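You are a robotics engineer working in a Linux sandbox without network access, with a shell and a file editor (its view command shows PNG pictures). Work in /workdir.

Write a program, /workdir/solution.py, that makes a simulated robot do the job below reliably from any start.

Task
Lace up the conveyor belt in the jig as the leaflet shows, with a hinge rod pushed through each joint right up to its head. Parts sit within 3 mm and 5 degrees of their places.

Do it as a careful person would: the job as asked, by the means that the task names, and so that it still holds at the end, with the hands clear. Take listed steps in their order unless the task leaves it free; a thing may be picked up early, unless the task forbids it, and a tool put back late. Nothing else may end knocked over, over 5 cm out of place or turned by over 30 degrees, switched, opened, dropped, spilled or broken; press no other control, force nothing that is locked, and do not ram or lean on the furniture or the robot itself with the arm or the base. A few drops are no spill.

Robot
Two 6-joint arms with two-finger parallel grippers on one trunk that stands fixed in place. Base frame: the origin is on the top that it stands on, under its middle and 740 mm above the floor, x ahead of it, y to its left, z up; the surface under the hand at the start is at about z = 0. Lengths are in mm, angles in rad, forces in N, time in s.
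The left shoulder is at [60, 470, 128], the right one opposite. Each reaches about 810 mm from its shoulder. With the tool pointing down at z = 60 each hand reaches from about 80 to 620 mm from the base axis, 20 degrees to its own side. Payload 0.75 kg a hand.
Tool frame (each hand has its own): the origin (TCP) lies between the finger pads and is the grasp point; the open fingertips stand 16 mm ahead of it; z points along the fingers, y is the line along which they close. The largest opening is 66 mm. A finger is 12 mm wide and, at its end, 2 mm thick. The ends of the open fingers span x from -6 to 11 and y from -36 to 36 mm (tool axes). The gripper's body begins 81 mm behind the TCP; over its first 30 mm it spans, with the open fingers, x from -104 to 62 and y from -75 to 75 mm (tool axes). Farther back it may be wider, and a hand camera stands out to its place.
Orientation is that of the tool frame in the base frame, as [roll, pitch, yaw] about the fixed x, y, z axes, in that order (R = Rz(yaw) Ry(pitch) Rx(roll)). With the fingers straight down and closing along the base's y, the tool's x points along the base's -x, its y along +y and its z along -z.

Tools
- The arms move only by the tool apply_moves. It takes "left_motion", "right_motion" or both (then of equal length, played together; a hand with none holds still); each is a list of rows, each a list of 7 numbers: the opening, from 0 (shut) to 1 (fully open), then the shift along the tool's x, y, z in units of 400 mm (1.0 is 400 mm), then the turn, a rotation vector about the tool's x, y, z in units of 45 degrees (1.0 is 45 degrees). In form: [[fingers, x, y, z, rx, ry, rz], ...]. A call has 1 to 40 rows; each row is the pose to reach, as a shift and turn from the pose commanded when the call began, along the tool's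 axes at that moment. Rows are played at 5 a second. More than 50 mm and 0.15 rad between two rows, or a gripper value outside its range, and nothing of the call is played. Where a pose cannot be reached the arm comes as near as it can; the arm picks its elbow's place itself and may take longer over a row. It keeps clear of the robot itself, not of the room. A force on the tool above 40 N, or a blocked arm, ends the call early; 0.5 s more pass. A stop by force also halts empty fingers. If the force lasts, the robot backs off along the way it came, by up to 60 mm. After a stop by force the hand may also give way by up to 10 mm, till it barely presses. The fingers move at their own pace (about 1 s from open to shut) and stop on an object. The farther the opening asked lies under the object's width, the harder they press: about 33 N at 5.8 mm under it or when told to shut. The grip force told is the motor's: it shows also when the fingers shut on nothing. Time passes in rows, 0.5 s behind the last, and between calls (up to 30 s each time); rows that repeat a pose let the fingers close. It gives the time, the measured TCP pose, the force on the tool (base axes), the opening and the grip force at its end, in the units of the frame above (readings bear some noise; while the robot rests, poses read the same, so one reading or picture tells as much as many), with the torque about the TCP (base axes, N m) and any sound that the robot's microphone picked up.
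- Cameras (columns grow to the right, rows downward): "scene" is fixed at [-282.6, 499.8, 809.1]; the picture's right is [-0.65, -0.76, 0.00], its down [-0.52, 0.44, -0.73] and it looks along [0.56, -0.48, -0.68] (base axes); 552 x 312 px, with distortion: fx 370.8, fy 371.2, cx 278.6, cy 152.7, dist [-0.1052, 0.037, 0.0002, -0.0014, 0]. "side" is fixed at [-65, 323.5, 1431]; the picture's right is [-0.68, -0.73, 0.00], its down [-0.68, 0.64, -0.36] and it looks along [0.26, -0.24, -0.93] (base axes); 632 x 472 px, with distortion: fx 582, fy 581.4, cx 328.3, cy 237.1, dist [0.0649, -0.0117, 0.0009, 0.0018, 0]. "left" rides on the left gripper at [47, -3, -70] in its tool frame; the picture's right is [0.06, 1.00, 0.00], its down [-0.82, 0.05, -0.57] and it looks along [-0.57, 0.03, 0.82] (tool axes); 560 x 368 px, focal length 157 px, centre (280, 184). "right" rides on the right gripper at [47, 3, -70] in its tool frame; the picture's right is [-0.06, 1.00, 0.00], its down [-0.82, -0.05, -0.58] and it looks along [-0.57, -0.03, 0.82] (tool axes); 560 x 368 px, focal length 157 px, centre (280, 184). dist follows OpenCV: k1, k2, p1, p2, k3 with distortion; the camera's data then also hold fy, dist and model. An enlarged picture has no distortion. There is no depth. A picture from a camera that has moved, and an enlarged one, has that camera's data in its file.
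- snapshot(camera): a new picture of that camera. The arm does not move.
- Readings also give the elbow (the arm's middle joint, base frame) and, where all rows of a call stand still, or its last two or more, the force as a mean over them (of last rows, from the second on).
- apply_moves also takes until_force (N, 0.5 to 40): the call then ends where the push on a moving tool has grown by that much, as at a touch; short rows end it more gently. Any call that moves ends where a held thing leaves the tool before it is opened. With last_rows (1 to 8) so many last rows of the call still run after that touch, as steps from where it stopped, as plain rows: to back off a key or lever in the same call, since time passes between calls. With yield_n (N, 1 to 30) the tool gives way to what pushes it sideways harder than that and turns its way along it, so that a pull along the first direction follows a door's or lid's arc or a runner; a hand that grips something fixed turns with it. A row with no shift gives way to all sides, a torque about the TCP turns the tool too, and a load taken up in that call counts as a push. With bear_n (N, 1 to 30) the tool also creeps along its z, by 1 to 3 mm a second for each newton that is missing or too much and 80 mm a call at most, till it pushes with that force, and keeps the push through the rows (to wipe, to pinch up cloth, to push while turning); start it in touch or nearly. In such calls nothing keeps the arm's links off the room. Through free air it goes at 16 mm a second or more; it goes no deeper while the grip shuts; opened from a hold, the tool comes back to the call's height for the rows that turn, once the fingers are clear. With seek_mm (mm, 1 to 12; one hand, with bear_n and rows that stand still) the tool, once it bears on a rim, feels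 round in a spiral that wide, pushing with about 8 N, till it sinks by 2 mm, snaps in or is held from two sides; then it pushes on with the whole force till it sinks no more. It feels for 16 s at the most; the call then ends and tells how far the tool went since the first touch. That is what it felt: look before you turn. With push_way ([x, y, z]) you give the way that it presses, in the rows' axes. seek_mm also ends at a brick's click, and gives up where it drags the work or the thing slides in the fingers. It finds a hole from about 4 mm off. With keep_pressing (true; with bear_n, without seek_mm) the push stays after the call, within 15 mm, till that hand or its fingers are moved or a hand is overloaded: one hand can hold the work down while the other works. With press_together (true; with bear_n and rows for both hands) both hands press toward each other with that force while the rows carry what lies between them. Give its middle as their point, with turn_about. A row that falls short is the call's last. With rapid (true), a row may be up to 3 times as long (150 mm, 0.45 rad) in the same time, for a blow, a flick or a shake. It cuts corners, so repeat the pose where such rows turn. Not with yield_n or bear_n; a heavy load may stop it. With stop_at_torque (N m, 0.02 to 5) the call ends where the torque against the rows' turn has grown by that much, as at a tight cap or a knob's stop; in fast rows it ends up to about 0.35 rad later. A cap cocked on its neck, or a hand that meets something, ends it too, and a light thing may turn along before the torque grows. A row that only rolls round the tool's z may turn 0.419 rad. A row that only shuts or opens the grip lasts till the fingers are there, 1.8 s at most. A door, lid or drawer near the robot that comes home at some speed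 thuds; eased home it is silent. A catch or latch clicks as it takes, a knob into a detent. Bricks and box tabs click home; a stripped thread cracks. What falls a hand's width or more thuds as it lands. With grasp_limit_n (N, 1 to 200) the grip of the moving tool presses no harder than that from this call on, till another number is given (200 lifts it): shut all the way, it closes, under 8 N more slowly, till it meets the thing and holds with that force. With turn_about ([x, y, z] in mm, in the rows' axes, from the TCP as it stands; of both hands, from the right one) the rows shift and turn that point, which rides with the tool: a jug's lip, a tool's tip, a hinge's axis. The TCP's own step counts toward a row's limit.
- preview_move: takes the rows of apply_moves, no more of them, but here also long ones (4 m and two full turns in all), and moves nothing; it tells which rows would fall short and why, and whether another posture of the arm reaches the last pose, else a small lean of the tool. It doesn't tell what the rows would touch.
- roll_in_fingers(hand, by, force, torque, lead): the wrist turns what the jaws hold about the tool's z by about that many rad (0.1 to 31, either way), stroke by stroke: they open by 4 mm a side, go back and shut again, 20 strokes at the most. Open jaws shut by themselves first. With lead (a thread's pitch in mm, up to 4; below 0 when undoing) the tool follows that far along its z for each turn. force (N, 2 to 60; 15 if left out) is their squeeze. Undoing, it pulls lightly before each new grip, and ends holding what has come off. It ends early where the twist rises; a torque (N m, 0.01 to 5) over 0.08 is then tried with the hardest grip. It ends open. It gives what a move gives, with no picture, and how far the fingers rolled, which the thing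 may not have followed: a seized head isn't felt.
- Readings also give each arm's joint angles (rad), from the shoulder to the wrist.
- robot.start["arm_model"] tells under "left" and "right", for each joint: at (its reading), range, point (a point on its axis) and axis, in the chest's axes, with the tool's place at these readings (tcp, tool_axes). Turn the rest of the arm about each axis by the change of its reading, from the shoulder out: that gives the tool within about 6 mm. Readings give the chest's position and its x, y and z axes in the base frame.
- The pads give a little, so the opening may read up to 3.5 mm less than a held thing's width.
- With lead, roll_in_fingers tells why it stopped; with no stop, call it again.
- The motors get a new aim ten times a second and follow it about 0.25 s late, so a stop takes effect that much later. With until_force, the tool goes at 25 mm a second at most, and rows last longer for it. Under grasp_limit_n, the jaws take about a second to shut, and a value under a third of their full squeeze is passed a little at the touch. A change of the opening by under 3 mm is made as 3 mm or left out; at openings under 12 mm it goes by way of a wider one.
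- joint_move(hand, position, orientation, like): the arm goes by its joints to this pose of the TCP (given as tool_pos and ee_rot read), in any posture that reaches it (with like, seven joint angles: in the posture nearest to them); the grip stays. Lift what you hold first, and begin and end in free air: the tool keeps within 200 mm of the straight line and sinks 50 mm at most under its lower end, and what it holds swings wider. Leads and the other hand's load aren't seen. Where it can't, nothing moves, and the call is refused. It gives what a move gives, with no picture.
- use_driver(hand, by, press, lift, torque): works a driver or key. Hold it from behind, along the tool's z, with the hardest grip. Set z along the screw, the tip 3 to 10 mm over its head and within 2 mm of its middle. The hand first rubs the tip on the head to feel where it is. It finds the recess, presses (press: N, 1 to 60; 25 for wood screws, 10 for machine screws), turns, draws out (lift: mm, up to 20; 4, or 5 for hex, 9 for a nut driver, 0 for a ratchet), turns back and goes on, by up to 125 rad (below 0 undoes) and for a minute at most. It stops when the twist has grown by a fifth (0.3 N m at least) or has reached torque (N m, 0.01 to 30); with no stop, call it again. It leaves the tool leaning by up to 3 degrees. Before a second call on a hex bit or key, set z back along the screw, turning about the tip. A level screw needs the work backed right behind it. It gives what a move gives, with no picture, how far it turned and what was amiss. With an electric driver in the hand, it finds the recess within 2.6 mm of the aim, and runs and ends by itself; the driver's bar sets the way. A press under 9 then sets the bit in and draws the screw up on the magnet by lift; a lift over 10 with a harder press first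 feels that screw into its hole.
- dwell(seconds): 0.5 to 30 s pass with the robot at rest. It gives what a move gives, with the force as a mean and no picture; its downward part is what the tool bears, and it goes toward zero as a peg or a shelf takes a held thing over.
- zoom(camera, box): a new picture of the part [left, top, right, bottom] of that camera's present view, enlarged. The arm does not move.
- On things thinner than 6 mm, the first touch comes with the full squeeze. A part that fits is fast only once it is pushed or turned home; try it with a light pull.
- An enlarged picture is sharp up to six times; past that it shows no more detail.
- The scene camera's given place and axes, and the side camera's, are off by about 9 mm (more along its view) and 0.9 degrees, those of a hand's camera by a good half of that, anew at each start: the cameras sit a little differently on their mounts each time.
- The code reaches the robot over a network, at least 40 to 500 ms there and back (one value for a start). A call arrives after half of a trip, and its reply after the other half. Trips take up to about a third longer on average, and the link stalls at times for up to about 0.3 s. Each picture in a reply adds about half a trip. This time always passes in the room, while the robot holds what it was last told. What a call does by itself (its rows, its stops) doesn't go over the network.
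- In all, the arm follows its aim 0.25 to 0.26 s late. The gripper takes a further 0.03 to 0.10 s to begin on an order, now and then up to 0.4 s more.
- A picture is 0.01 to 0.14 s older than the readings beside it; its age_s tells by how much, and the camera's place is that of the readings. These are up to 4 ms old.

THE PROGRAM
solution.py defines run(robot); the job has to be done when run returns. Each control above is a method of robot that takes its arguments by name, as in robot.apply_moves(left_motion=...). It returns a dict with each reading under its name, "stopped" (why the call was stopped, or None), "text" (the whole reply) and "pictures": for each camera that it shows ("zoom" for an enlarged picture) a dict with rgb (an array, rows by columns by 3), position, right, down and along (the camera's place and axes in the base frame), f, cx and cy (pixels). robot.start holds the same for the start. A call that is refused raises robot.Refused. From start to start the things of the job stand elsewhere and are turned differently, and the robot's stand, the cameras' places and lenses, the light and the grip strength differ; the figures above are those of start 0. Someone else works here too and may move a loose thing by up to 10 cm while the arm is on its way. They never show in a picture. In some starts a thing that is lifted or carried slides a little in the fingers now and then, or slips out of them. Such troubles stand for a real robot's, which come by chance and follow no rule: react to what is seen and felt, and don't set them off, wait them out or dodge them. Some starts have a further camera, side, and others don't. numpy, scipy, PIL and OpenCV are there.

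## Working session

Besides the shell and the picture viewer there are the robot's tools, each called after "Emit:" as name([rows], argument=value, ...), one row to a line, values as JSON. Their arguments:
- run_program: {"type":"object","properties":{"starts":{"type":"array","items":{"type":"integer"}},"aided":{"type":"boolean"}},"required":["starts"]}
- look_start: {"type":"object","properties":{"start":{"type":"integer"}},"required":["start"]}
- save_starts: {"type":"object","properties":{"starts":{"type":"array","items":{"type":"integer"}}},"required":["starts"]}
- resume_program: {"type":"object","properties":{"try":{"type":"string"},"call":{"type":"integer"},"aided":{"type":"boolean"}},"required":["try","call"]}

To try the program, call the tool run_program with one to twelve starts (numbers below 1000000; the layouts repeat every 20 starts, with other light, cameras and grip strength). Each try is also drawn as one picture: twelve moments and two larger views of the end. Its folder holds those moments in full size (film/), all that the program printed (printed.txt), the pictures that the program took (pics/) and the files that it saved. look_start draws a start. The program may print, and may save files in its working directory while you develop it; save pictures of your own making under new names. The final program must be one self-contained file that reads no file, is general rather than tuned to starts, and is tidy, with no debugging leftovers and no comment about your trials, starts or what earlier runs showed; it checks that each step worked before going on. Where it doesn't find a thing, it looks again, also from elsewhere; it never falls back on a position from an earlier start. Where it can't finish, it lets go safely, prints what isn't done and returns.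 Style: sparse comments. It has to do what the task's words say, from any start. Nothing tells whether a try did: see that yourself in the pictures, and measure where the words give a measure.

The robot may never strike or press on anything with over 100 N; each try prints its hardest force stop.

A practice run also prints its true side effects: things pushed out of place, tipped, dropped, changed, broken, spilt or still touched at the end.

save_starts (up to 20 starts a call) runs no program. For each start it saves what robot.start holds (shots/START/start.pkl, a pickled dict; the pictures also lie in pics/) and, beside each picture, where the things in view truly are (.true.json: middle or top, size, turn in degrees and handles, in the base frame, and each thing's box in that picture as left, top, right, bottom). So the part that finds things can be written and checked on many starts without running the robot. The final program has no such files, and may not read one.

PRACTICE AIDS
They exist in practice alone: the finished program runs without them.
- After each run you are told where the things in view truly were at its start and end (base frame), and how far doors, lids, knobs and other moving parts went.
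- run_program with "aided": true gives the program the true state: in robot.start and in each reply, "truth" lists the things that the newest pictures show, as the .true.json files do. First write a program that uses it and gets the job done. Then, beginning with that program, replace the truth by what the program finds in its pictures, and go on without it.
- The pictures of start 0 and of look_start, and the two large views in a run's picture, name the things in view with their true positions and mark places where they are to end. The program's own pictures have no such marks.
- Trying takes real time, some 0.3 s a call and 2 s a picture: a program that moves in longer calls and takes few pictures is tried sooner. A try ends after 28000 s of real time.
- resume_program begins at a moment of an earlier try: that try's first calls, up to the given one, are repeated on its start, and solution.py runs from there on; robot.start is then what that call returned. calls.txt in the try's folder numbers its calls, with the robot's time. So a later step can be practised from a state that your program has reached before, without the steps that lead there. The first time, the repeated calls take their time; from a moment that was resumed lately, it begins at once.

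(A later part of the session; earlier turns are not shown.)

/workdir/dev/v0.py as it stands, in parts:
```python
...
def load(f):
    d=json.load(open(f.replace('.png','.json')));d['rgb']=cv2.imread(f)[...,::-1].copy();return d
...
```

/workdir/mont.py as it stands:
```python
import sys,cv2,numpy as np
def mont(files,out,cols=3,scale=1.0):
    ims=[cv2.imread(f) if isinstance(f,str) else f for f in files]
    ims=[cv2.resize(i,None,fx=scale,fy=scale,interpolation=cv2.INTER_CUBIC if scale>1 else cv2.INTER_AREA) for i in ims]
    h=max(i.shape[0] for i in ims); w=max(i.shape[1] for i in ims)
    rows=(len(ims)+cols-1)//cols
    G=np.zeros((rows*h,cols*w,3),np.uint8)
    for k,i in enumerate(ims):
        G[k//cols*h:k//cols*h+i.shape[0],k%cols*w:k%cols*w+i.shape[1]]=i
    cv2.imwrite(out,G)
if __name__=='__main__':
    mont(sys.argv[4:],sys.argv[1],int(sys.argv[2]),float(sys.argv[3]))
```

```bash
cd /workdir; grep -n -i "stop\|block\|left the\|slip" runs/062_start187/calls.txt | head; head -5 runs/062_start187/calls.txt | cut -c1-200; cat runs/062_start187/printed.txt; cat src/d_arm.py
```

```text
1 0.9 s joint_move
2 2.0 s joint_move
3 2.5 s zoom
4 3.4 s zoom
5 8.6 s apply_moves
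Setback: the part is no longer where it was
Setback: the right arm was stopped
The belt is laced.


# ---------------------------------------------------------------- the arms

FRICTION_LAG = np.array([4, 9, 6, 2.5, 2, 5]) * 1e-3
REACH = 600.0


class Setback(Exception):
    """A step did not work out; it may be tried again."""


def reported_pose(reply, side):
    T = shift(*reply[side + "_tool_pos"])
    T[:3, :3] = Rotation.from_euler("xyz", reply[side + "_ee_rot"]).as_matrix()
    return T


def reported_camera(picture):
    T = shift(*picture["position"])
    T[:3, :3] = Rotation.from_matrix(np.transpose([picture[k] for k in ("right", "down", "along")])).as_matrix()
    return T


class Arm:
    def __init__(self, robot, world, side):
        self.robot, self.world, self.side = robot, world, side
        self.offset, self.wander = world.block(JOINT_OFFSET ** 2), world.block(JOINT_DRIFT ** 2)
        self.note(robot.start)
        picture = robot.start["pictures"][side]
        self.nominal = inv(reported_pose(robot.start, side)) @ reported_camera(picture)
        self.focal, self.size = picture["f"], picture["rgb"].shape[:2]
        self.mount, self.q_seen = self.nominal, self.q
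        self.command, self.synced = forward(self.q, side), False
        self.sag, self.opening = np.array([0, 0.012, 0, 0, 0, 0]), OPEN
        self.held = self.hold = self.origin = None
        self.gripped, self.failures = 0.0, 0

    def note(self, reply):
        self.q, self.width = joints(reported_pose(reply, self.side), self.side), reply[self.side + "_grip_width"]

    def misreading(self):
        return self.world.x[self.offset] + self.world.x[self.wander]

    def doubt(self):
        """Lets the next pictures overrule what is believed of the joints' errors."""
        self.world.P[self.wander, self.wander] += JOINT_DRIFT ** 2

    def tool(self, q=None):
        """The tool's true pose, as far as the pictures have shown it."""
        return forward((self.q if q is None else q) + self.misreading(), self.side)

    def dropped(self):
        return bool(self.held) and self.width < 0.5 * self.gripped

    def body(self):
        hand = hand_points(round(self.gripped if self.held else self.opening))
        return np.vstack([hand, apply(self.hold, np.vstack(HULLS[self.held.kind]))]) if self.held else hand

    def slack(self, T):
        """How far a pose is from the arm's limits and from the robot's own body, roughly in mm."""
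        q, wrist = joints(T, self.side) - self.misreading() - self.sag, wrist_of(T, self.side)
        forearm = np.outer(np.linspace(0.5, 1, 12), wrist[:2]) + [60, 470 * SIDES[self.side]]
        return min(REACH - norm(wrist), norm(wrist[:2]) - 110, norm(forearm, axis=1).min() - 55,
                   200 * min(1.19 - q[1], 3.0 - q[2], 2.14 - q[4], q[4] - 0.3, 2.97 - abs(q[5])),
                   body_gap(apply(forward(q, self.side), hand_points(36))) - 2)

    def between(self, A, B, pace):
        """Poses from A to B, turning the way round that the last joint allows."""
        swing = [joints(T, self.side)[0] for T in (A, B)]
        spin = wrap(heading_of(B) - swing[1]) - wrap(heading_of(A) - swing[0]) + swing[1] - swing[0]
        tilt = twist(inv(turn(2, spin) @ A) @ B)[3:]
        count = int(max(norm(B[:3, 3] - A[:3, 3]) / pace, np.hypot(spin, norm(tilt)) / min(0.1, pace / 250 + 0.01))) + 1
        poses = []
        for t in np.arange(1, count + 1) / count:
            T = turn(2, t * spin) @ A @ pose(r=t * tilt)
            T[:3, 3] = (1 - t) * A[:3, 3] + t * B[:3, 3]
            wrist = wrist_of(T, self.side)
            T[:2, 3] -= wrist[:2] * max(0, 1 - np.sqrt(max(REACH ** 2 - wrist[2] ** 2, 1)) / norm(wrist[:2]))
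            poses.append(T)
        return poses

    def path(self, poses, pace):
        path = [self.tool()]
        for T in poses:
            path += self.between(path[-1], T, pace)
        return path

    def play(self, commands):
        for k in range(0, len(commands), 24):
            rows = [[self.opening / OPEN, *twist(inv(self.command) @ T) / np.repeat([400, np.pi / 4], 3)]
                    for T in commands[k:k + 24]]
            reply = self.robot.apply_moves(**{self.side + "_motion": np.array(rows).tolist()})
            self.command = commands[k:k + 24][-1]
            self.note(reply)
            if "left the tool" in reply["text"]:
                self.width = 0.0
            if reply["stopped"] or "short" in reply["text"]:
                self.command, self.synced = forward(self.q, self.side), False
            if self.dropped():
                raise Setback("the part slipped out of the hand")
            if reply["stopped"] or "short" in reply["text"]:
                raise Setback(f"the {self.side} arm was stopped")

    def move(self, *poses, pace=30, learn=0.7):
        """Moves through true poses. The commands lead by the joints' friction lag and allow for their sag."""
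        Q = np.array([joints(T, self.side) for T in self.path(poses, pace)]) - self.misreading()
        lead, commands = np.zeros(6), []
        for before, q in zip(Q, Q[1:]):
            lead = np.clip(lead + (q - before) / 0.0015, -1, 1)
            commands.append(forward(q + lead * FRICTION_LAG - self.sag, self.side))
        self.play(commands + commands[-1:])
        LOG.append(('move', self.side, pace, learn, Q, lead, self.sag.copy(), self.q, self.held is not None))  #D
        self.sag += learn * np.clip(self.q - Q[-1], -0.02, 0.02)

    def synchronise(self):
        """Rows count from the commanded pose, which only an absolute move makes known exactly."""
        if not self.synced:
            target = forward(self.q - self.sag, self.side)
            position, angles = target[:3, 3].tolist(), Rotation.from_matrix(target[:3, :3]).as_euler("xyz").tolist()
            try:
                self.note(self.robot.joint_move(hand=self.side, position=position, orientation=angles))
                self.command, self.synced = target, True
            except self.robot.Refused:
                pass

    def fingers(self, opening):
        self.opening = opening
        self.play([self.command] * 2)

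    def picture(self, around=None, scale=1.0):
        """A picture; enlarged about a point in the tool's frame if one is given."""
        if around is None:
            picture = self.robot.snapshot(camera=self.side)["pictures"][self.side]
        else:
            p, size = apply(inv(self.mount), around), np.array(self.size[::-1])
            corner = np.clip(p[:2] / p[2] * self.focal + size / 2 - size / scale / 2, 0, size - size / scale)
            frame = np.r_[corner, corner + size / scale].tolist()
            picture = self.robot.zoom(camera=self.side, box=frame)["pictures"]["zoom"]
        view = View(picture, picture["f"] / self.focal)
        view.arm, view.q = self, joints(reported_camera(picture) @ inv(self.nominal), self.side)
        view.hidden = cv2.dilate(view.paint(inv(self.mount), finger_parts(self.width)), np.ones((3, 3)))
        self.world.drift(self.wander, norm(view.q - self.q_seen))
        self.q_seen = view.q
        SHOTS.append((view, picture))  #D
        return view

    def calibrate(self):
        mount, share = camera_mount(self.picture([0, 0, 0], 2.3), self.side, self.width)
        if share > 0.7:
            self.mount = mount
        return share > 0.7

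    def grasp(self, thing, T, low, high):
        """Shuts the fingers on a thing that lies at T; the width tells whether they have it."""
        self.fingers(0)
        say('width', self.width)  #D
        if not low < self.width < high:
            self.fingers(high + 10)
            raise Setback("the fingers did not close on the part")
        self.held, self.hold, self.origin = thing, inv(self.tool()) @ T, T
        self.gripped, self.failures = self.width, 0
        if thing.kind == "rod":
            self.hold[1, 3] -= apply(self.hold, [ROD_GRIP_AT, 0, 0])[1]
        self.world.things.remove(thing)

    def release(self, opening):
        self.held = None
        self.fingers(opening)

    def check_hold(self, view):
        """Measures where the held thing sits in the hand; it may have slid or swung in the fingers."""
        thing, M0 = self.held, inv(self.mount) @ self.hold
        if thing.kind == "rod":
            S, reaches, hidden, needed = spread((3, 1, 1.5), (0.001, 0.04, 0.012)), (10, 8, 5, 3, 2), view.hidden, 0.3
        else:
            S, reaches, hidden, needed = spread(3, 0.05), (12, 8, 5, 3, 2), view.hidden.copy(), 0.5
            for other in self.world.things:
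                if other.kind != "rod":
                    view.paint(self.world.relative(view, other), other.parts, hidden)

        def fitted(M):
            return Fit(view, lambda M: view.outline(M, thing.parts, hidden), thing.colour, M, S, reaches=reaches)

        fit = fitted(M0)
        if fit.share < 0.8:
            pivot = shift(FINGER_X, 0, FINGER_Z - 4)
            swings = [*product((0, 1, 2), (-0.3, -0.15, 0.15, 0.3)), (1, -0.45), (1, 0.45)]
            swung = [fitted(inv(self.mount) @ pivot @ turn(*swing) @ inv(pivot) @ self.hold) for swing in swings]
            fit = max([fit] + [f for f in swung if f.share > fit.share + 0.15], key=lambda f: f.count * f.share)
        say('hold', f'{fit.share:.2f} n {fit.count:.0f}', twist(inv(M0) @ fit.M) * [1, 1, 1, 57, 57, 57], 'w', self.width); FITS.append((view, fit))  #D
        if fit.share < needed:
            raise Setback("the part is not in the hand as it was")
        self.hold = self.mount @ fit.M

    def mask_held(self, view):
        view.hidden |= cv2.dilate(view.paint(inv(self.mount) @ self.hold, self.held.parts), np.ones((3, 3)))
```

View /workdir/runs/062_start187/film.png

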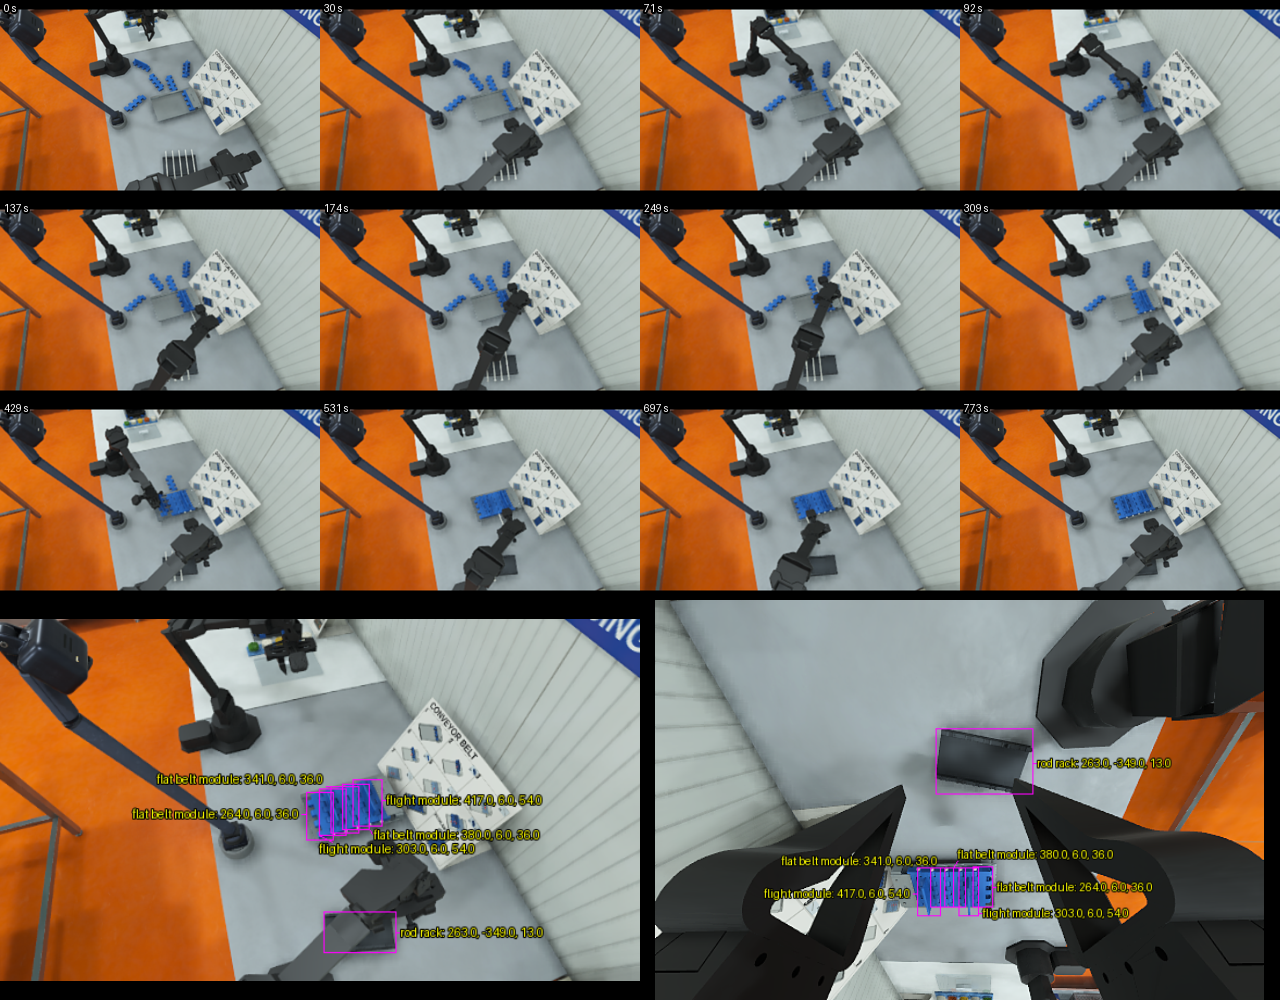

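```bash
cd /workdir && grep -n -B14 -A6 joint_move runs/062_start187/calls.txt | tail -n 45; ls runs/062_start187/pics | wc -l; ls runs/062_start187/pics | sed -n 1,400p | grep png | tr '\n' ' '; grep -l "arm was stopped" runs/0[3-6]*/printed.txt
```

```text
1:1 0.9 s joint_move
2:2 2.0 s joint_move
3-3 2.5 s zoom
4-4 3.4 s zoom
5-5 8.6 s apply_moves
6-6 13.6 s apply_moves
7-7 14.0 s snapshot
8-8 18.0 s apply_moves
--
312-312 634.1 s apply_moves
313-313 635.6 s apply_moves
314-314 639.2 s apply_moves
315-315 640.9 s apply_moves
316-316 643.6 s apply_moves
317-317 645.8 s apply_moves
318-318 646.2 s zoom
319-319 651.5 s apply_moves
320-320 651.9 s snapshot
321-321 654.3 s apply_moves
322-322 654.7 s snapshot
323-323 657.0 s apply_moves
324-324 658.3 s apply_moves
325-325 660.5 s apply_moves
326:326 661.6 s joint_move
327-327 663.9 s apply_moves
328-328 664.4 s snapshot
329-329 666.6 s apply_moves
330-330 667.0 s snapshot
331-331 669.0 s apply_moves
332-332 670.4 s apply_moves
228
000_left.png 000_right.png 000_scene.png 000_side.png 003_zoom.png 004_zoom.png 008_right.png 011_right.png 014_right.png 018_left.png 021_left.png 024_left.png 028_left.png 031_left.png 035_left.png 038_left.png 042_left.png 045_left.png 047_left.png 057_left.png 061_right.png 064_right.png 067_right.png 073_right.png 075_zoom.png 078_zoom.png 082_zoom.png 087_zoom.png 098_zoom.png 108_zoom.png 112_left.png 114_left.png 117_left.png 121_left.png 123_left.png 125_left.png 128_left.png 136_left.png 139_right.png 142_right.png 145_right.png 150_right.png 152_zoom.png 154_zoom.png 159_zoom.png 163_zoom.png 173_zoom.png 182_zoom.png 187_left.png 189_left.png 192_left.png 196_left.png 198_left.png 200_left.png 202_left.png 210_left.png 216_left.png 222_left.png 225_left.png 227_left.png 229_left.png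 232_left.png 235_left.png 238_left.png 242_left.png 244_left.png 246_left.png 253_left.png 256_left.png 258_left.png 261_left.png 265_left.png 267_left.png 269_left.png 271_left.png 279_left.png 282_right.png 284_right.png 288_right.png 292_right.png 294_zoom.png 296_zoom.png 300_zoom.png 305_zoom.png 314_zoom.png 323_zoom.png 325_right.png 327_right.png 330_right.png 334_right.png 337_zoom.png 339_zoom.png 343_zoom.png 347_zoom.png 357_zoom.png 365_zoom.png 367_right.png 369_right.png 376_right.png 378_right.png 381_right.png 385_right.png 387_zoom.png 389_zoom.png 393_zoom.png 398_zoom.png 407_zoom.png 415_zoom.png 419_left.png 422_zoom.png 424_zoom.png 426_zoom.png 428_zoom.png 430_zoom.png runs/037_start148/printed.txt
runs/038_start141/printed.txt
runs/038_start146/printed.txt
runs/038_start148/printed.txt
runs/042_start127/printed.txt
runs/042_start134/printed.txt
runs/058_start1027/printed.txt
runs/062_start187/printed.txt
```

```bash
cd /workdir && cat src/z_debug.py; grep -n -B8 -A6 "arm was stopped" runs/058_start1027/log.txt | cut -c1-260; grep -n -B8 -A3 "arm was stopped" runs/042_start127/log.txt | cut -c1-260; python mont.py /tmp/m.png 2 1.0 runs/062_start187/pics/367_right.png runs/062_start187/pics/369_right.png runs/062_start187/pics/378_right.png runs/062_start187/pics/381_right.png
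```

```text
import pickle, traceback, os, warnings
warnings.simplefilter('ignore')
np.set_printoptions(suppress=True, linewidth=200, precision=1)
LOG, SHOTS, FITS, LINES, REPLIES, MARKS = [], [], [], [], [], []
SAVE = True
def say(*a):
    LINES.append(' '.join(str(x) for x in a))
def desc(T): return np.r_[T[:3,3],Rotation.from_matrix(T[:3,:3]).as_euler('xyz',degrees=True)].round(2)
_measure = Map.measure
def measure(self, view, thing, start=None):
    fit = _measure(self, view, thing, start); FITS.append((view, fit))
    view.__dict__.setdefault('notes', []).append(f"{thing.kind}{thing.slot if thing.slot is not None else ''}{'*' if start is not None else ''}:{fit.share:.2f}/{fit.count:.0f}" + (f"/s{fit.surprise:.1f}" if fit.share else ''))
    return fit
Map.measure = measure
def shown(job, view):
    n = len(SHOTS); im = SHOTS[-1][1]['rgb'][..., ::-1].copy()
    if not hasattr(view, 'told'): say(f'  [{n}] call {len(REPLIES) - 1}', view.arm.side[0], *[x for x in getattr(view, 'notes', []) if '0.00/0' not in x])
    view.told = True
    for m in MARKS: cv2.polylines(im, [np.round(m * 16).astype(np.int32)], True, (0, 255, 255), 1, cv2.LINE_AA, 4)
    MARKS.clear()
    for v, f in FITS:
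        if v is view and f.share:
            for u, g in zip(v.pixels(apply(f.M, f.points)), f.good):
                cv2.circle(im, tuple(np.round(u * 16).astype(int).tolist()), 8, (0, 255, 0) if g else (0, 0, 255), -1, cv2.LINE_AA, 4)
    cv2.putText(im, str(n), (5, 360), 0, .7, (0, 255, 255), 2)
    if SAVE: cv2.imwrite(f'v{n:03d}.jpg', im, [cv2.IMWRITE_JPEG_QUALITY, 92])
    FITS[:] = [x for x in FITS if x[0] is view]
    if len(SHOTS) > 1: SHOTS[-2] = None
class Tap:
    def __init__(s, robot): s.r = robot; s.start = robot.start; s.Refused = robot.Refused; REPLIES.append(('start', {}, robot.start))
    def __getattr__(s, name):
        def call(**kw):
            r = getattr(s.r, name)(**kw); REPLIES.append((name, kw, r))
            if name == 'apply_moves' and (r['stopped'] or 'short' in r['text']): say('STOP', len(REPLIES) - 1, r['stopped'], r['text'][:300])
            return r
        return call
_run = run
def run(robot):
    try: _run(Tap(robot))
    except Exception: say(traceback.format_exc()); print('EXC', traceback.format_exc()[-300:])
    finally:
        open('log.txt', 'w').write('\n'.join(LINES) + '\n'); pickle.dump((REPLIES, LOG), open('rec.pkl', 'wb'))
368-left_ee_rot: [3.121, -0.218, 1.614]
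369-left_ft_force: [0.5, -0.1, -0.3]
370-left_moment: [0.01, 0.0, 0.03]
371-left_grip_width: 32.3
372-left_grasp_force: 0.1
373-left_joint angles: [0.438, -0.344, 0.0, 1.775, -0.209, 1.789, -1.129]
374-left_elbow: [19.0, 489.2, 431.2]
375-ri
376:SETBACK advance (10,) the right arm was stopped 
377-rod [ 175. -406.   25.    0.   -0.   76.] 0.72 cost 38
378-route [16.9]
379-  [96] call 345 r rod:0.94/60/s1.0 flat5:1.00/10/s1.0 flight4:1.00/14/s0.4 flight1:1.00/15/s0.6
380-way 0.91/59 0.80/50
381-  [97] call 347 r rod:0.89/91/s1.5 flight4:1.00/17/s1.9
382-way 0.91/93 0.76/74
377-left_ee_rot: [3.133, -0.215, 1.606]
378-left_ft_force: [0.3, -0.2, 0.4]
379-left_moment: [0.03, 0.07, 0.0]
380-left_grip_width: 32.5
381-left_grasp_force: 0.1
382-left_joint angles: [0.44, -0.316, 0.0, 1.752, -0.199, 1.792, -1.133]
383-left_elbow: [26.9, 486.0, 431.9]
384-righ
385:SETBACK advance (9,) the right arm was stopped 
386-rod [325. -68.  50.   0.   1.  89.] 0.0 cost -7
387-route [55.5]
388-  [103] call 343 r rod:1.00/24/s0.6 flat5:0.95/43/s1.3 flight4:0.98/25/s0.9 flat3:0.95/15/s0.6 end0:1.00/10/s0.5
--
400-left_ee_rot: [3.131, -0.213, 1.606]
401-left_ft_force: [-0.3, -0.2, 0.2]
402-left_moment: [0.04, 0.04, 0.02]
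403-left_grip_width: 32.5
404-left_grasp_force: 0.1
405-left_joint angles: [0.44, -0.318, 0.0, 1.752, -0.199, 1.791, -1.133]
406-left_elbow: [26.9, 486.0, 431.9]
407-ri
408:SETBACK advance (9,) the right arm was stopped 
409-rod [325. -68.  50.   0.   1.  89.] 0.0 cost 4
410-route [54.9]
411-  [107] call 355 r rod:1.00/27/s0.2 flat5:0.93/43/s0.5 flight4:0.95/25/s0.8 flat3:1.00/16/s0.3 end0:0.91/9/s0.3
--
423-left_ee_rot: [3.131, -0.213, 1.606]
424-left_ft_force: [0.1, -0.2, 0.3]
425-left_moment: [0.0, 0.01, 0.0]
426-left_grip_width: 32.5
427-left_grasp_force: 0.0
428-left_joint angles: [0.44, -0.318, 0.0, 1.752, -0.199, 1.791, -1.133]
429-left_elbow: [26.9, 486.0, 431.9]
430-right
431:SETBACK advance (9,) the right arm was stopped 
432-rod [325. -68.  50.   0.   1.  89.] 0.0 cost 16
433-route [56.3]
434-  [111] call 366 r rod:1.00/27/s0.5 flat5:0.95/44/s0.8 flight4:0.95/25/s0.9 flat3:1.00/15/s0.2 end0:1.00/10/s0.1
--
446-left_ee_rot: [3.131, -0.213, 1.606]
447-left_ft_force: [0.1, 0.3, 0.1]
448-left_moment: [0.05, 0.02, 0.0]
449-left_grip_width: 32.5
450-left_grasp_force: 0.1
451-left_joint angles: [0.44, -0.318, 0.0, 1.752, -0.199, 1.791, -1.133]
452-left_elbow: [26.9, 486.0, 431.9]
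453-right
454:SETBACK advance (9,) the right arm was stopped 
455-rod [ 180. -408.   25.   -0.   -0.   76.] 0.54 cost 17
456-route [21.2]
457-  [115] call 377 r rod:0.86/61/s1.1 flat5:1.00/10/s0.8 flight4:0.98/12/s1.6 flight1:1.00/13/s0.8
--
649-left_ee_rot: [3.131, -0.213, 1.608]
650-left_ft_force: [0.4, -0.3, -0.1]
651-left_moment: [-0.02, 0.0, 0.01]
652-left_grip_width: 32.5
653-left_grasp_force: 0.0
654-left_joint angles: [0.44, -0.318, 0.0, 1.752, -0.199, 1.791, -1.133]
655-left_elbow: [26.9, 486.0, 431.9]
656-ri
657:SETBACK advance (9,) the right arm was stopped 
658-route [16.9]
659-  [162] call 544 r flight4:1.00/16/s0.5
660-STOP 545 None time_s: 818.6
--
662-left_ee_rot: [3.131, -0.213, 1.608]
663-left_ft_force: [0.3, -1.2, 0.3]
664-left_moment: [0.02, 0.01, 0.0]
665-left_grip_width: 32.5
666-left_grasp_force: 0.1
667-left_joint angles: [0.44, -0.318, 0.0, 1.752, -0.199, 1.791, -1.133]
668-left_elbow: [26.9, 486.0, 431.9]
669-righ
670:SETBACK advance (9,) the right arm was stopped 
671-route [15.8]
672-  [163] call 549 r flight4:1.00/18/s0.5
673-STOP 550 None time_s: 824.0
--
675-left_ee_rot: [3.131, -0.213, 1.608]
676-left_ft_force: [-0.2, -0.5, -0.2]
677-left_moment: [0.0, 0.01, 0.0]
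678-left_grip_width: 32.5
679-left_grasp_force: 0.0
680-left_joint angles: [0.44, -0.318, 0.0, 1.752, -0.199, 1.791, -1.133]
681-left_elbow: [26.9, 486.0, 431.9]
682-rig
683:SETBACK advance (9,) the right arm was stopped 
684-route [16.7]
685-  [164] call 554 r flight4:1.00/17/s0.4
686-STOP 555 None time_s: 829.5
--
688-left_ee_rot: [3.131, -0.213, 1.608]
689-left_ft_force: [0.6, 0.1, 0.5]
690-left_moment: [-0.01, 0.02, -0.02]
691-left_grip_width: 32.5
692-left_grasp_force: 0.0
693-left_joint angles: [0.44, -0.318, 0.0, 1.752, -0.199, 1.791, -1.133]
694-left_elbow: [26.9, 486.0, 431.9]
695-ri
696:SETBACK advance (9,) the right arm was stopped 
697-route [15.4]
698-  [165] call 559 r flight4:1.00/16/s0.4
699-STOP 560 None time_s: 835.0
--
701-left_ee_rot: [3.131, -0.213, 1.608]
702-left_ft_force: [-0.4, -0.3, -0.8]
703-left_moment: [0.0, -0.01, 0.01]
704-left_grip_width: 32.5
705-left_grasp_force: 0.1
706-left_joint angles: [0.44, -0.318, 0.0, 1.752, -0.199, 1.791, -1.133]
707-left_elbow: [26.9, 486.0, 431.9]
708-r
709:SETBACK advance (9,) the right arm was stopped 
710-route [15.2]
711-  [166] call 564 r flight4:1.00/16/s0.4
712-STOP 565 None time_s: 840.4
--
714-left_ee_rot: [3.131, -0.213, 1.608]
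715-left_ft_force: [-0.4, 0.0, 0.9]
716-left_moment: [-0.01, 0.01, 0.0]
717-left_grip_width: 32.5
718-left_grasp_force: 0.0
719-left_joint angles: [0.44, -0.318, 0.0, 1.752, -0.199, 1.791, -1.133]
720-left_elbow: [26.9, 486.0, 431.9]
721-rig
722:SETBACK advance (9,) the right arm was stopped 
723-route [16.1]
724-  [167] call 569 r flight4:1.00/17/s0.4
725-STOP 571 None time_s: 847.1
--
727-left_ee_rot: [3.131, -0.213, 1.608]
728-left_ft_force: [-0.5, 0.1, -0.9]
729-left_moment: [0.01, -0.01, 0.0]
730-left_grip_width: 32.5
731-left_grasp_force: 0.0
732-left_joint angles: [0.44, -0.318, 0.0, 1.752, -0.199, 1.791, -1.133]
733-left_elbow: [26.9, 486.0, 431.9]
734-ri
735:SETBACK leave () the right arm was stopped 
736-route [15.2]
737-  [168] call 575 r flight4:1.00/17/s0.5
738-STOP 577 None time_s: 853.7
--
740-left_ee_rot: [3.131, -0.213, 1.608]
741-left_ft_force: [-0.2, 0.2, 0.0]
742-left_moment: [-0.02, 0.04, 0.01]
743-left_grip_width: 32.5
744-left_grasp_force: 0.0
745-left_joint angles: [0.44, -0.318, 0.0, 1.752, -0.199, 1.791, -1.133]
746-left_elbow: [26.9, 486.0, 431.9]
747-ri
748:SETBACK leave () the right arm was stopped 
749-route [15.7]
750-  [169] call 581 r flight4:1.00/17/s0.3
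751-STOP 583 None time_s: 860.2
--
753-left_ee_rot: [3.131, -0.213, 1.608]
754-left_ft_force: [0.5, 0.1, 0.5]
755-left_moment: [0.04, -0.01, 0.02]
756-left_grip_width: 32.5
757-left_grasp_force: 0.0
758-left_joint angles: [0.44, -0.318, 0.0, 1.752, -0.199, 1.791, -1.133]
759-left_elbow: [26.9, 486.0, 431.9]
760-rig
761:SETBACK leave () the right arm was stopped 
762-route [15.8]
763-  [170] call 587 r flight4:1.00/17/s0.5
764-STOP 589 None time_s: 866.6
--
766-left_ee_rot: [3.131, -0.213, 1.608]
767-left_ft_force: [1.1, 0.3, 0.2]
768-left_moment: [0.01, -0.03, -0.02]
769-left_grip_width: 32.5
770-left_grasp_force: 0.1
771-left_joint angles: [0.44, -0.318, 0.0, 1.752, -0.199, 1.791, -1.133]
772-left_elbow: [26.9, 486.0, 431.9]
773-ri
774:SETBACK leave () the right arm was stopped 
775-route [16.6]
776-  [171] call 593 r flight4:1.00/18/s0.3
777-STOP 595 None time_s: 873.0
--
779-left_ee_rot: [3.131, -0.213, 1.608]
780-left_ft_force: [0.2, 0.5, 0.0]
781-left_moment: [0.01, -0.03, 0.02]
782-left_grip_width: 32.5
783-left_grasp_force: 0.1
784-left_joint angles: [0.44, -0.318, 0.0, 1.752, -0.199, 1.791, -1.133]
785-left_elbow: [26.9, 486.0, 431.9]
786-rig
787:SETBACK leave () the right arm was stopped 
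788-route [16.2]
789-  [172] call 599 r flight4:1.00/17/s0.3
790-STOP 601 None time_s: 879.4
791-left_tool_pos: [296.2, 401.6, 276.8]
792-left_ee_rot: [3.131, -0.213, 1.608]
793-left_ft_force: [-0.1, -0.3, -0.2]
794-left_moment: [0.02, -0.03, -0.03]
795-left_grip_width: 32.5
796-left_grasp_force: 0.1
797-left_joint angles: [0.44, -0.318, 0.0, 1.752, -0.199, 1.791, -1.133]
798-left_elbow: [26.9, 486.0, 431.9]
799:SETBACK leave () the right arm was stopped 
800-route [16.7]
801-  [173] call 605 r flight4:1.00/16/s0.3
802-STOP 607 None time_s: 885.9
803-left_tool_pos: [296.2, 401.6, 276.8]
804-left_ee_rot: [3.131, -0.213, 1.608]
805-left_ft_force: [-0.1, -0.3, 0.5]
806-left_moment: [-0.01, -0.02, -0.01]
807-left_grip_width: 32.5
808-left_grasp_force: 0.2
809-left_joint angles: [0.44, -0.318, 0.0, 1.752, -0.199, 1.791, -1.133]
810-left_elbow: [26.9, 486.0, 431.9]
811:SETBACK leave () the right arm was stopped 
812-route [16.8]
813-  [174] call 611 r flight4:1.00/18/s0.4
814-STOP 613 None time_s: 892.6
--
816-left_ee_rot: [3.131, -0.213, 1.608]
817-left_ft_force: [0.5, -0.2, 0.3]
818-left_moment: [0.02, -0.01, -0.01]
819-left_grip_width: 32.5
820-left_grasp_force: 0.1
821-left_joint angles: [0.44, -0.318, 0.0, 1.752, -0.199, 1.791, -1.133]
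822-left_elbow: [26.9, 486.0, 431.9]
823-r
824:SETBACK leave () the right arm was stopped 
825-route [16.8]
826-  [175] call 617 r flight4:1.00/16/s0.3
827-STOP 619 None time_s: 899.2
--
829-left_ee_rot: [3.131, -0.213, 1.608]
830-left_ft_force: [0.5, -0.1, -1.2]
831-left_moment: [-0.03, -0.02, 0.03]
832-left_grip_width: 32.5
833-left_grasp_force: 0.0
834-left_joint angles: [0.44, -0.318, 0.0, 1.752, -0.199, 1.791, -1.133]
835-left_elbow: [26.9, 486.0, 431.9]
836-
837:SETBACK leave () the right arm was stopped 
838-route [16.8]
839-  [176] call 623 r flight4:1.00/16/s0.3
840-STOP 625 None time_s: 905.8
--
842-left_ee_rot: [3.131, -0.213, 1.608]
843-left_ft_force: [0.1, 0.2, 0.0]
844-left_moment: [0.01, -0.01, 0.0]
845-left_grip_width: 32.5
846-left_grasp_force: 0.0
847-left_joint angles: [0.44, -0.318, 0.0, 1.752, -0.199, 1.791, -1.133]
848-left_elbow: [26.9, 486.0, 431.9]
849-righ
850:SETBACK leave () the right arm was stopped 
851-route [17.2]
852-  [177] call 629 r flight4:1.00/16/s0.3
853-STOP 631 None time_s: 912.2
--
855-left_ee_rot: [3.131, -0.213, 1.608]
856-left_ft_force: [0.3, 0.3, 0.8]
857-left_moment: [0.03, -0.02, 0.01]
858-left_grip_width: 32.5
859-left_grasp_force: 0.0
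860-left_joint angles: [0.44, -0.318, 0.0, 1.752, -0.199, 1.791, -1.133]
861-left_elbow: [26.9, 486.0, 431.9]
862-rig
863:SETBACK leave () the right arm was stopped 
864-route [16.6]
865-  [178] call 635 r flight4:1.00/16/s0.2
866-STOP 637 None time_s: 918.6
--
868-left_ee_rot: [3.131, -0.213, 1.608]
869-left_ft_force: [0.2, 0.0, 0.6]
870-left_moment: [0.04, 0.02, 0.01]
871-left_grip_width: 32.5
872-left_grasp_force: 0.1
873-left_joint angles: [0.44, -0.318, 0.0, 1.752, -0.199, 1.791, -1.133]
874-left_elbow: [26.9, 486.0, 431.9]
875-righ
876:SETBACK leave () the right arm was stopped 
877-route [16.9]
878-  [179] call 641 r flight4:1.00/17/s0.3
879-STOP 643 None time_s: 925.1
--
881-left_ee_rot: [3.131, -0.213, 1.608]
882-left_ft_force: [-0.2, 0.9, 0.2]
883-left_moment: [0.0, 0.02, 0.01]
884-left_grip_width: 32.5
885-left_grasp_force: 0.1
886-left_joint angles: [0.44, -0.318, 0.0, 1.752, -0.199, 1.791, -1.133]
887-left_elbow: [26.9, 486.0, 431.9]
888-righ
889:SETBACK leave () the right arm was stopped 
890-route [16.5]
891-  [180] call 647 r flight4:1.00/17/s0.2
892-STOP 649 None time_s: 931.8
--
894-left_ee_rot: [3.131, -0.213, 1.608]
895-left_ft_force: [0.1, -0.1, -0.4]
896-left_moment: [0.0, 0.02, 0.01]
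897-left_grip_width: 32.5
898-left_grasp_force: 0.2
899-left_joint angles: [0.44, -0.318, 0.0, 1.752, -0.199, 1.791, -1.133]
900-left_elbow: [26.9, 486.0, 431.9]
901-rig
902:SETBACK leave () the right arm was stopped 
```

View /tmp/m.png

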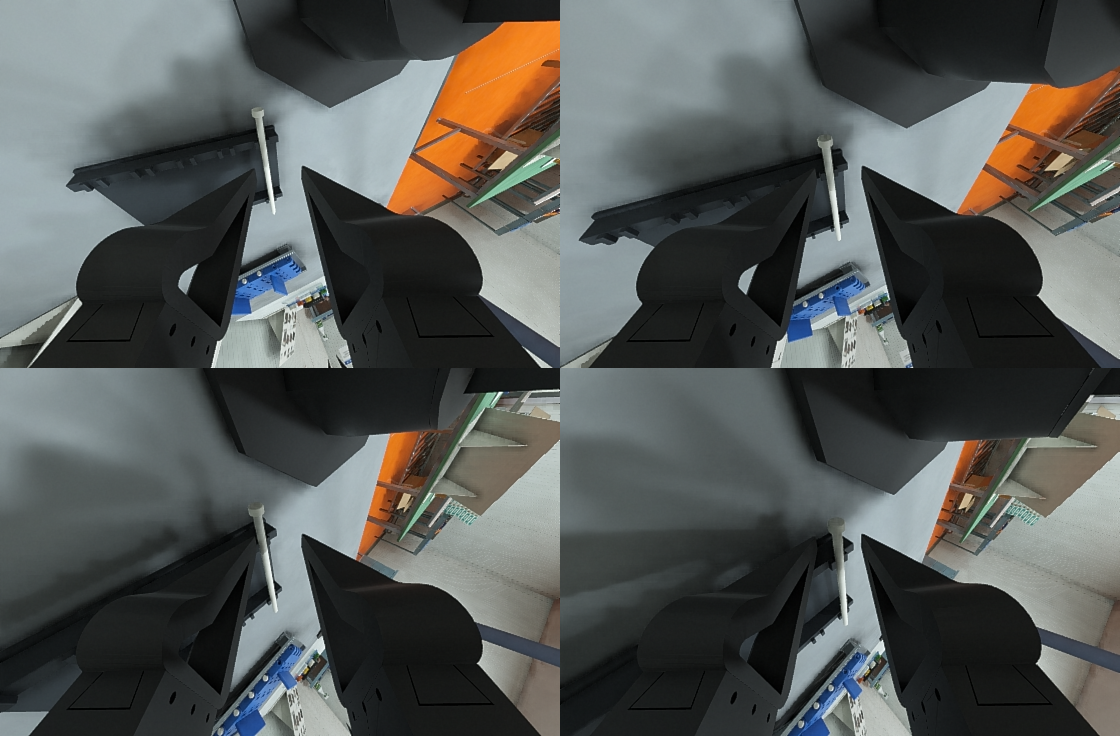

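```bash
cd /workdir && python - <<'E'
import pickle
R,L=pickle.load(open('runs/058_start1027/rec.pkl','rb'))
for i,(n,kw,r) in enumerate(R):
    if n=='apply_moves' and (r['stopped'] or 'short' in r['text']):
        t=r['text'].split('\n')
        print(i,r['stopped'],[x for x in t if not x.startswith(('left_','chest'))])
E
grep -n "^rod \[" runs/058_start1027/log.txt; grep -h "^rod \[ *1[0-9][0-9]\. *-40" runs/0[45]*/log.txt runs/06*/log.txt | head -30
```

```text
341 None ['time_s: 722.7', 'right_tool_pos: [183.4, -391.3, 53.8]', 'right_ee_rot: [2.754, 0.131, -1.96]', 'right_ft_force: [0.9, -0.6, 3.1]', 'right_moment: [-0.08, 0.07, 0.01]', 'right_grip_width: 30.0', 'right_grasp_force: 0.0', 'right_joint angles: [0.148, -0.337, 0.0, 2.609, 0.328, 1.168, -1.236]', 'right_elbow: [18.0, -475.9, 431.0]', "right hand out of reach, approached as far as the arm can: row 2 (row 2: the arm would meet the robot's body; short by 3.0 mm and 0.0 rad)", "right joints allow a turn about the tool's z of: [1.222, 0.0]"]
46:rod [ 311. -443.   25.   -0.   -0.   75.] 0.0 cost 6
118:rod [ 278. -433.   25.    0.    0.   76.] 0.0 cost 6
244:rod [ 244. -425.   25.   -0.   -0.   76.] 0.0 cost 6
306:rod [ 210. -416.   25.   -0.   -0.   76.] 0.18 cost 8
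360:rod [ 175. -406.   25.    0.   -0.   76.] 0.36 cost 16
377:rod [ 175. -406.   25.    0.   -0.   76.] 0.72 cost 38
rod [ 180. -408.   25.   -0.   -0.   76.] 0.54 cost 17
rod [ 185. -409.   25.   -0.    0.  116.] 0.36 cost 13
rod [ 181. -408.   25.   -0.   -0.   76.] 0.54 cost 15
rod [ 184. -408.   25.    0.    0.  117.] 0.54 cost 14
rod [ 175. -406.   25.    0.   -0.   76.] 0.36 cost 16
rod [ 175. -406.   25.    0.   -0.   76.] 0.72 cost 38
rod [ 178. -407.   25.   -0.   -0.   75.] 0.54 cost 17
rod [ 177. -409.   23.    0.   -1.   75.] 0.72 cost 18
rod [ 181. -408.   25.    0.    0.  116.] 0.54 cost 15
rod [ 178. -407.   25.   -0.   -0.   76.] 0.54 cost 16
rod [ 179. -407.   25.   -0.   -0.   76.] 0.54 cost 17
rod [ 182. -408.   25.    0.   -0.  116.] 0.54 cost 14
rod [ 182. -408.   25.   -0.   -0.  116.] 0.54 cost 14
```

```bash
cd /workdir && python - <<'E'
import pickle
R,L=pickle.load(open('runs/042_start127/rec.pkl','rb'))
k=0
for i,(n,kw,r) in enumerate(R):
    if n=='apply_moves' and (r['stopped'] or 'short' in r['text']):
        t=r['text'].split('\n'); k+=1
        if k<8: print(i,r['stopped'],[x[:150] for x in t if x.startswith(('right hand','right_tool','right_joint'))])
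E
ls -d runs/*start127 runs/*start134
```

```text
339 stopped in row 7 (right hand): the force on the tool passed its limit at 43 N (the readings are from after the stop); the commanded pose is now the measured one ['right_tool_pos: [322.8, -49.4, 97.6]', 'right_joint angles: [0.977, 0.414, 0.0, 1.442, 0.094, 1.122, -0.545]']
351 stopped in row 7 (right hand): the force on the tool passed its limit at 48 N (the readings are from after the stop); the commanded pose is now the measured one ['right_tool_pos: [321.3, -49.9, 97.6]', 'right_joint angles: [0.977, 0.408, 0.0, 1.452, 0.103, 1.115, -0.552]']
362 stopped in row 7 (right hand): the force on the tool passed its limit at 42 N (the readings are from after the stop); the commanded pose is now the measured one ['right_tool_pos: [321.1, -49.4, 97.8]', 'right_joint angles: [0.977, 0.417, 0.0, 1.436, 0.103, 1.134, -0.552]']
373 stopped in row 7 (right hand): the force on the tool passed its limit at 43 N (the readings are from after the stop); the commanded pose is now the measured one ['right_tool_pos: [321.3, -48.8, 97.6]', 'right_joint angles: [0.976, 0.419, 0.0, 1.436, 0.108, 1.134, -0.557]']
540 None ['right_tool_pos: [184.3, -387.0, 50.3]', 'right_joint angles: [0.501, -0.578, 0.0, 2.719, 0.08, 0.949, -0.81]', "right hand out of reach, approached as far as the arm can: row 4 (row 4: the arm would meet the robot's body; short by 4.0 mm and 0.0 rad)"]
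545 None ['right_tool_pos: [183.7, -388.1, 51.7]', 'right_joint angles: [0.499, -0.578, 0.0, 2.714, 0.077, 0.963, -0.803]', "right hand out of reach, approached as far as the arm can: row 4 (row 4: the arm would meet the robot's body; short by 6.0 mm and 0.0 rad)"]
550 None ['right_tool_pos: [182.7, -385.7, 50.2]', 'right_joint angles: [0.508, -0.564, 0.0, 2.714, 0.086, 0.96, -0.808]', "right hand out of reach, approached as far as the arm can: row 4 (row 4: the arm would meet the robot's body; short by 5.0 mm and 0.0 rad)"]
runs/035_start127
runs/036_start134
runs/042_start127
runs/042_start134
runs/043_start127
runs/043_start134
```

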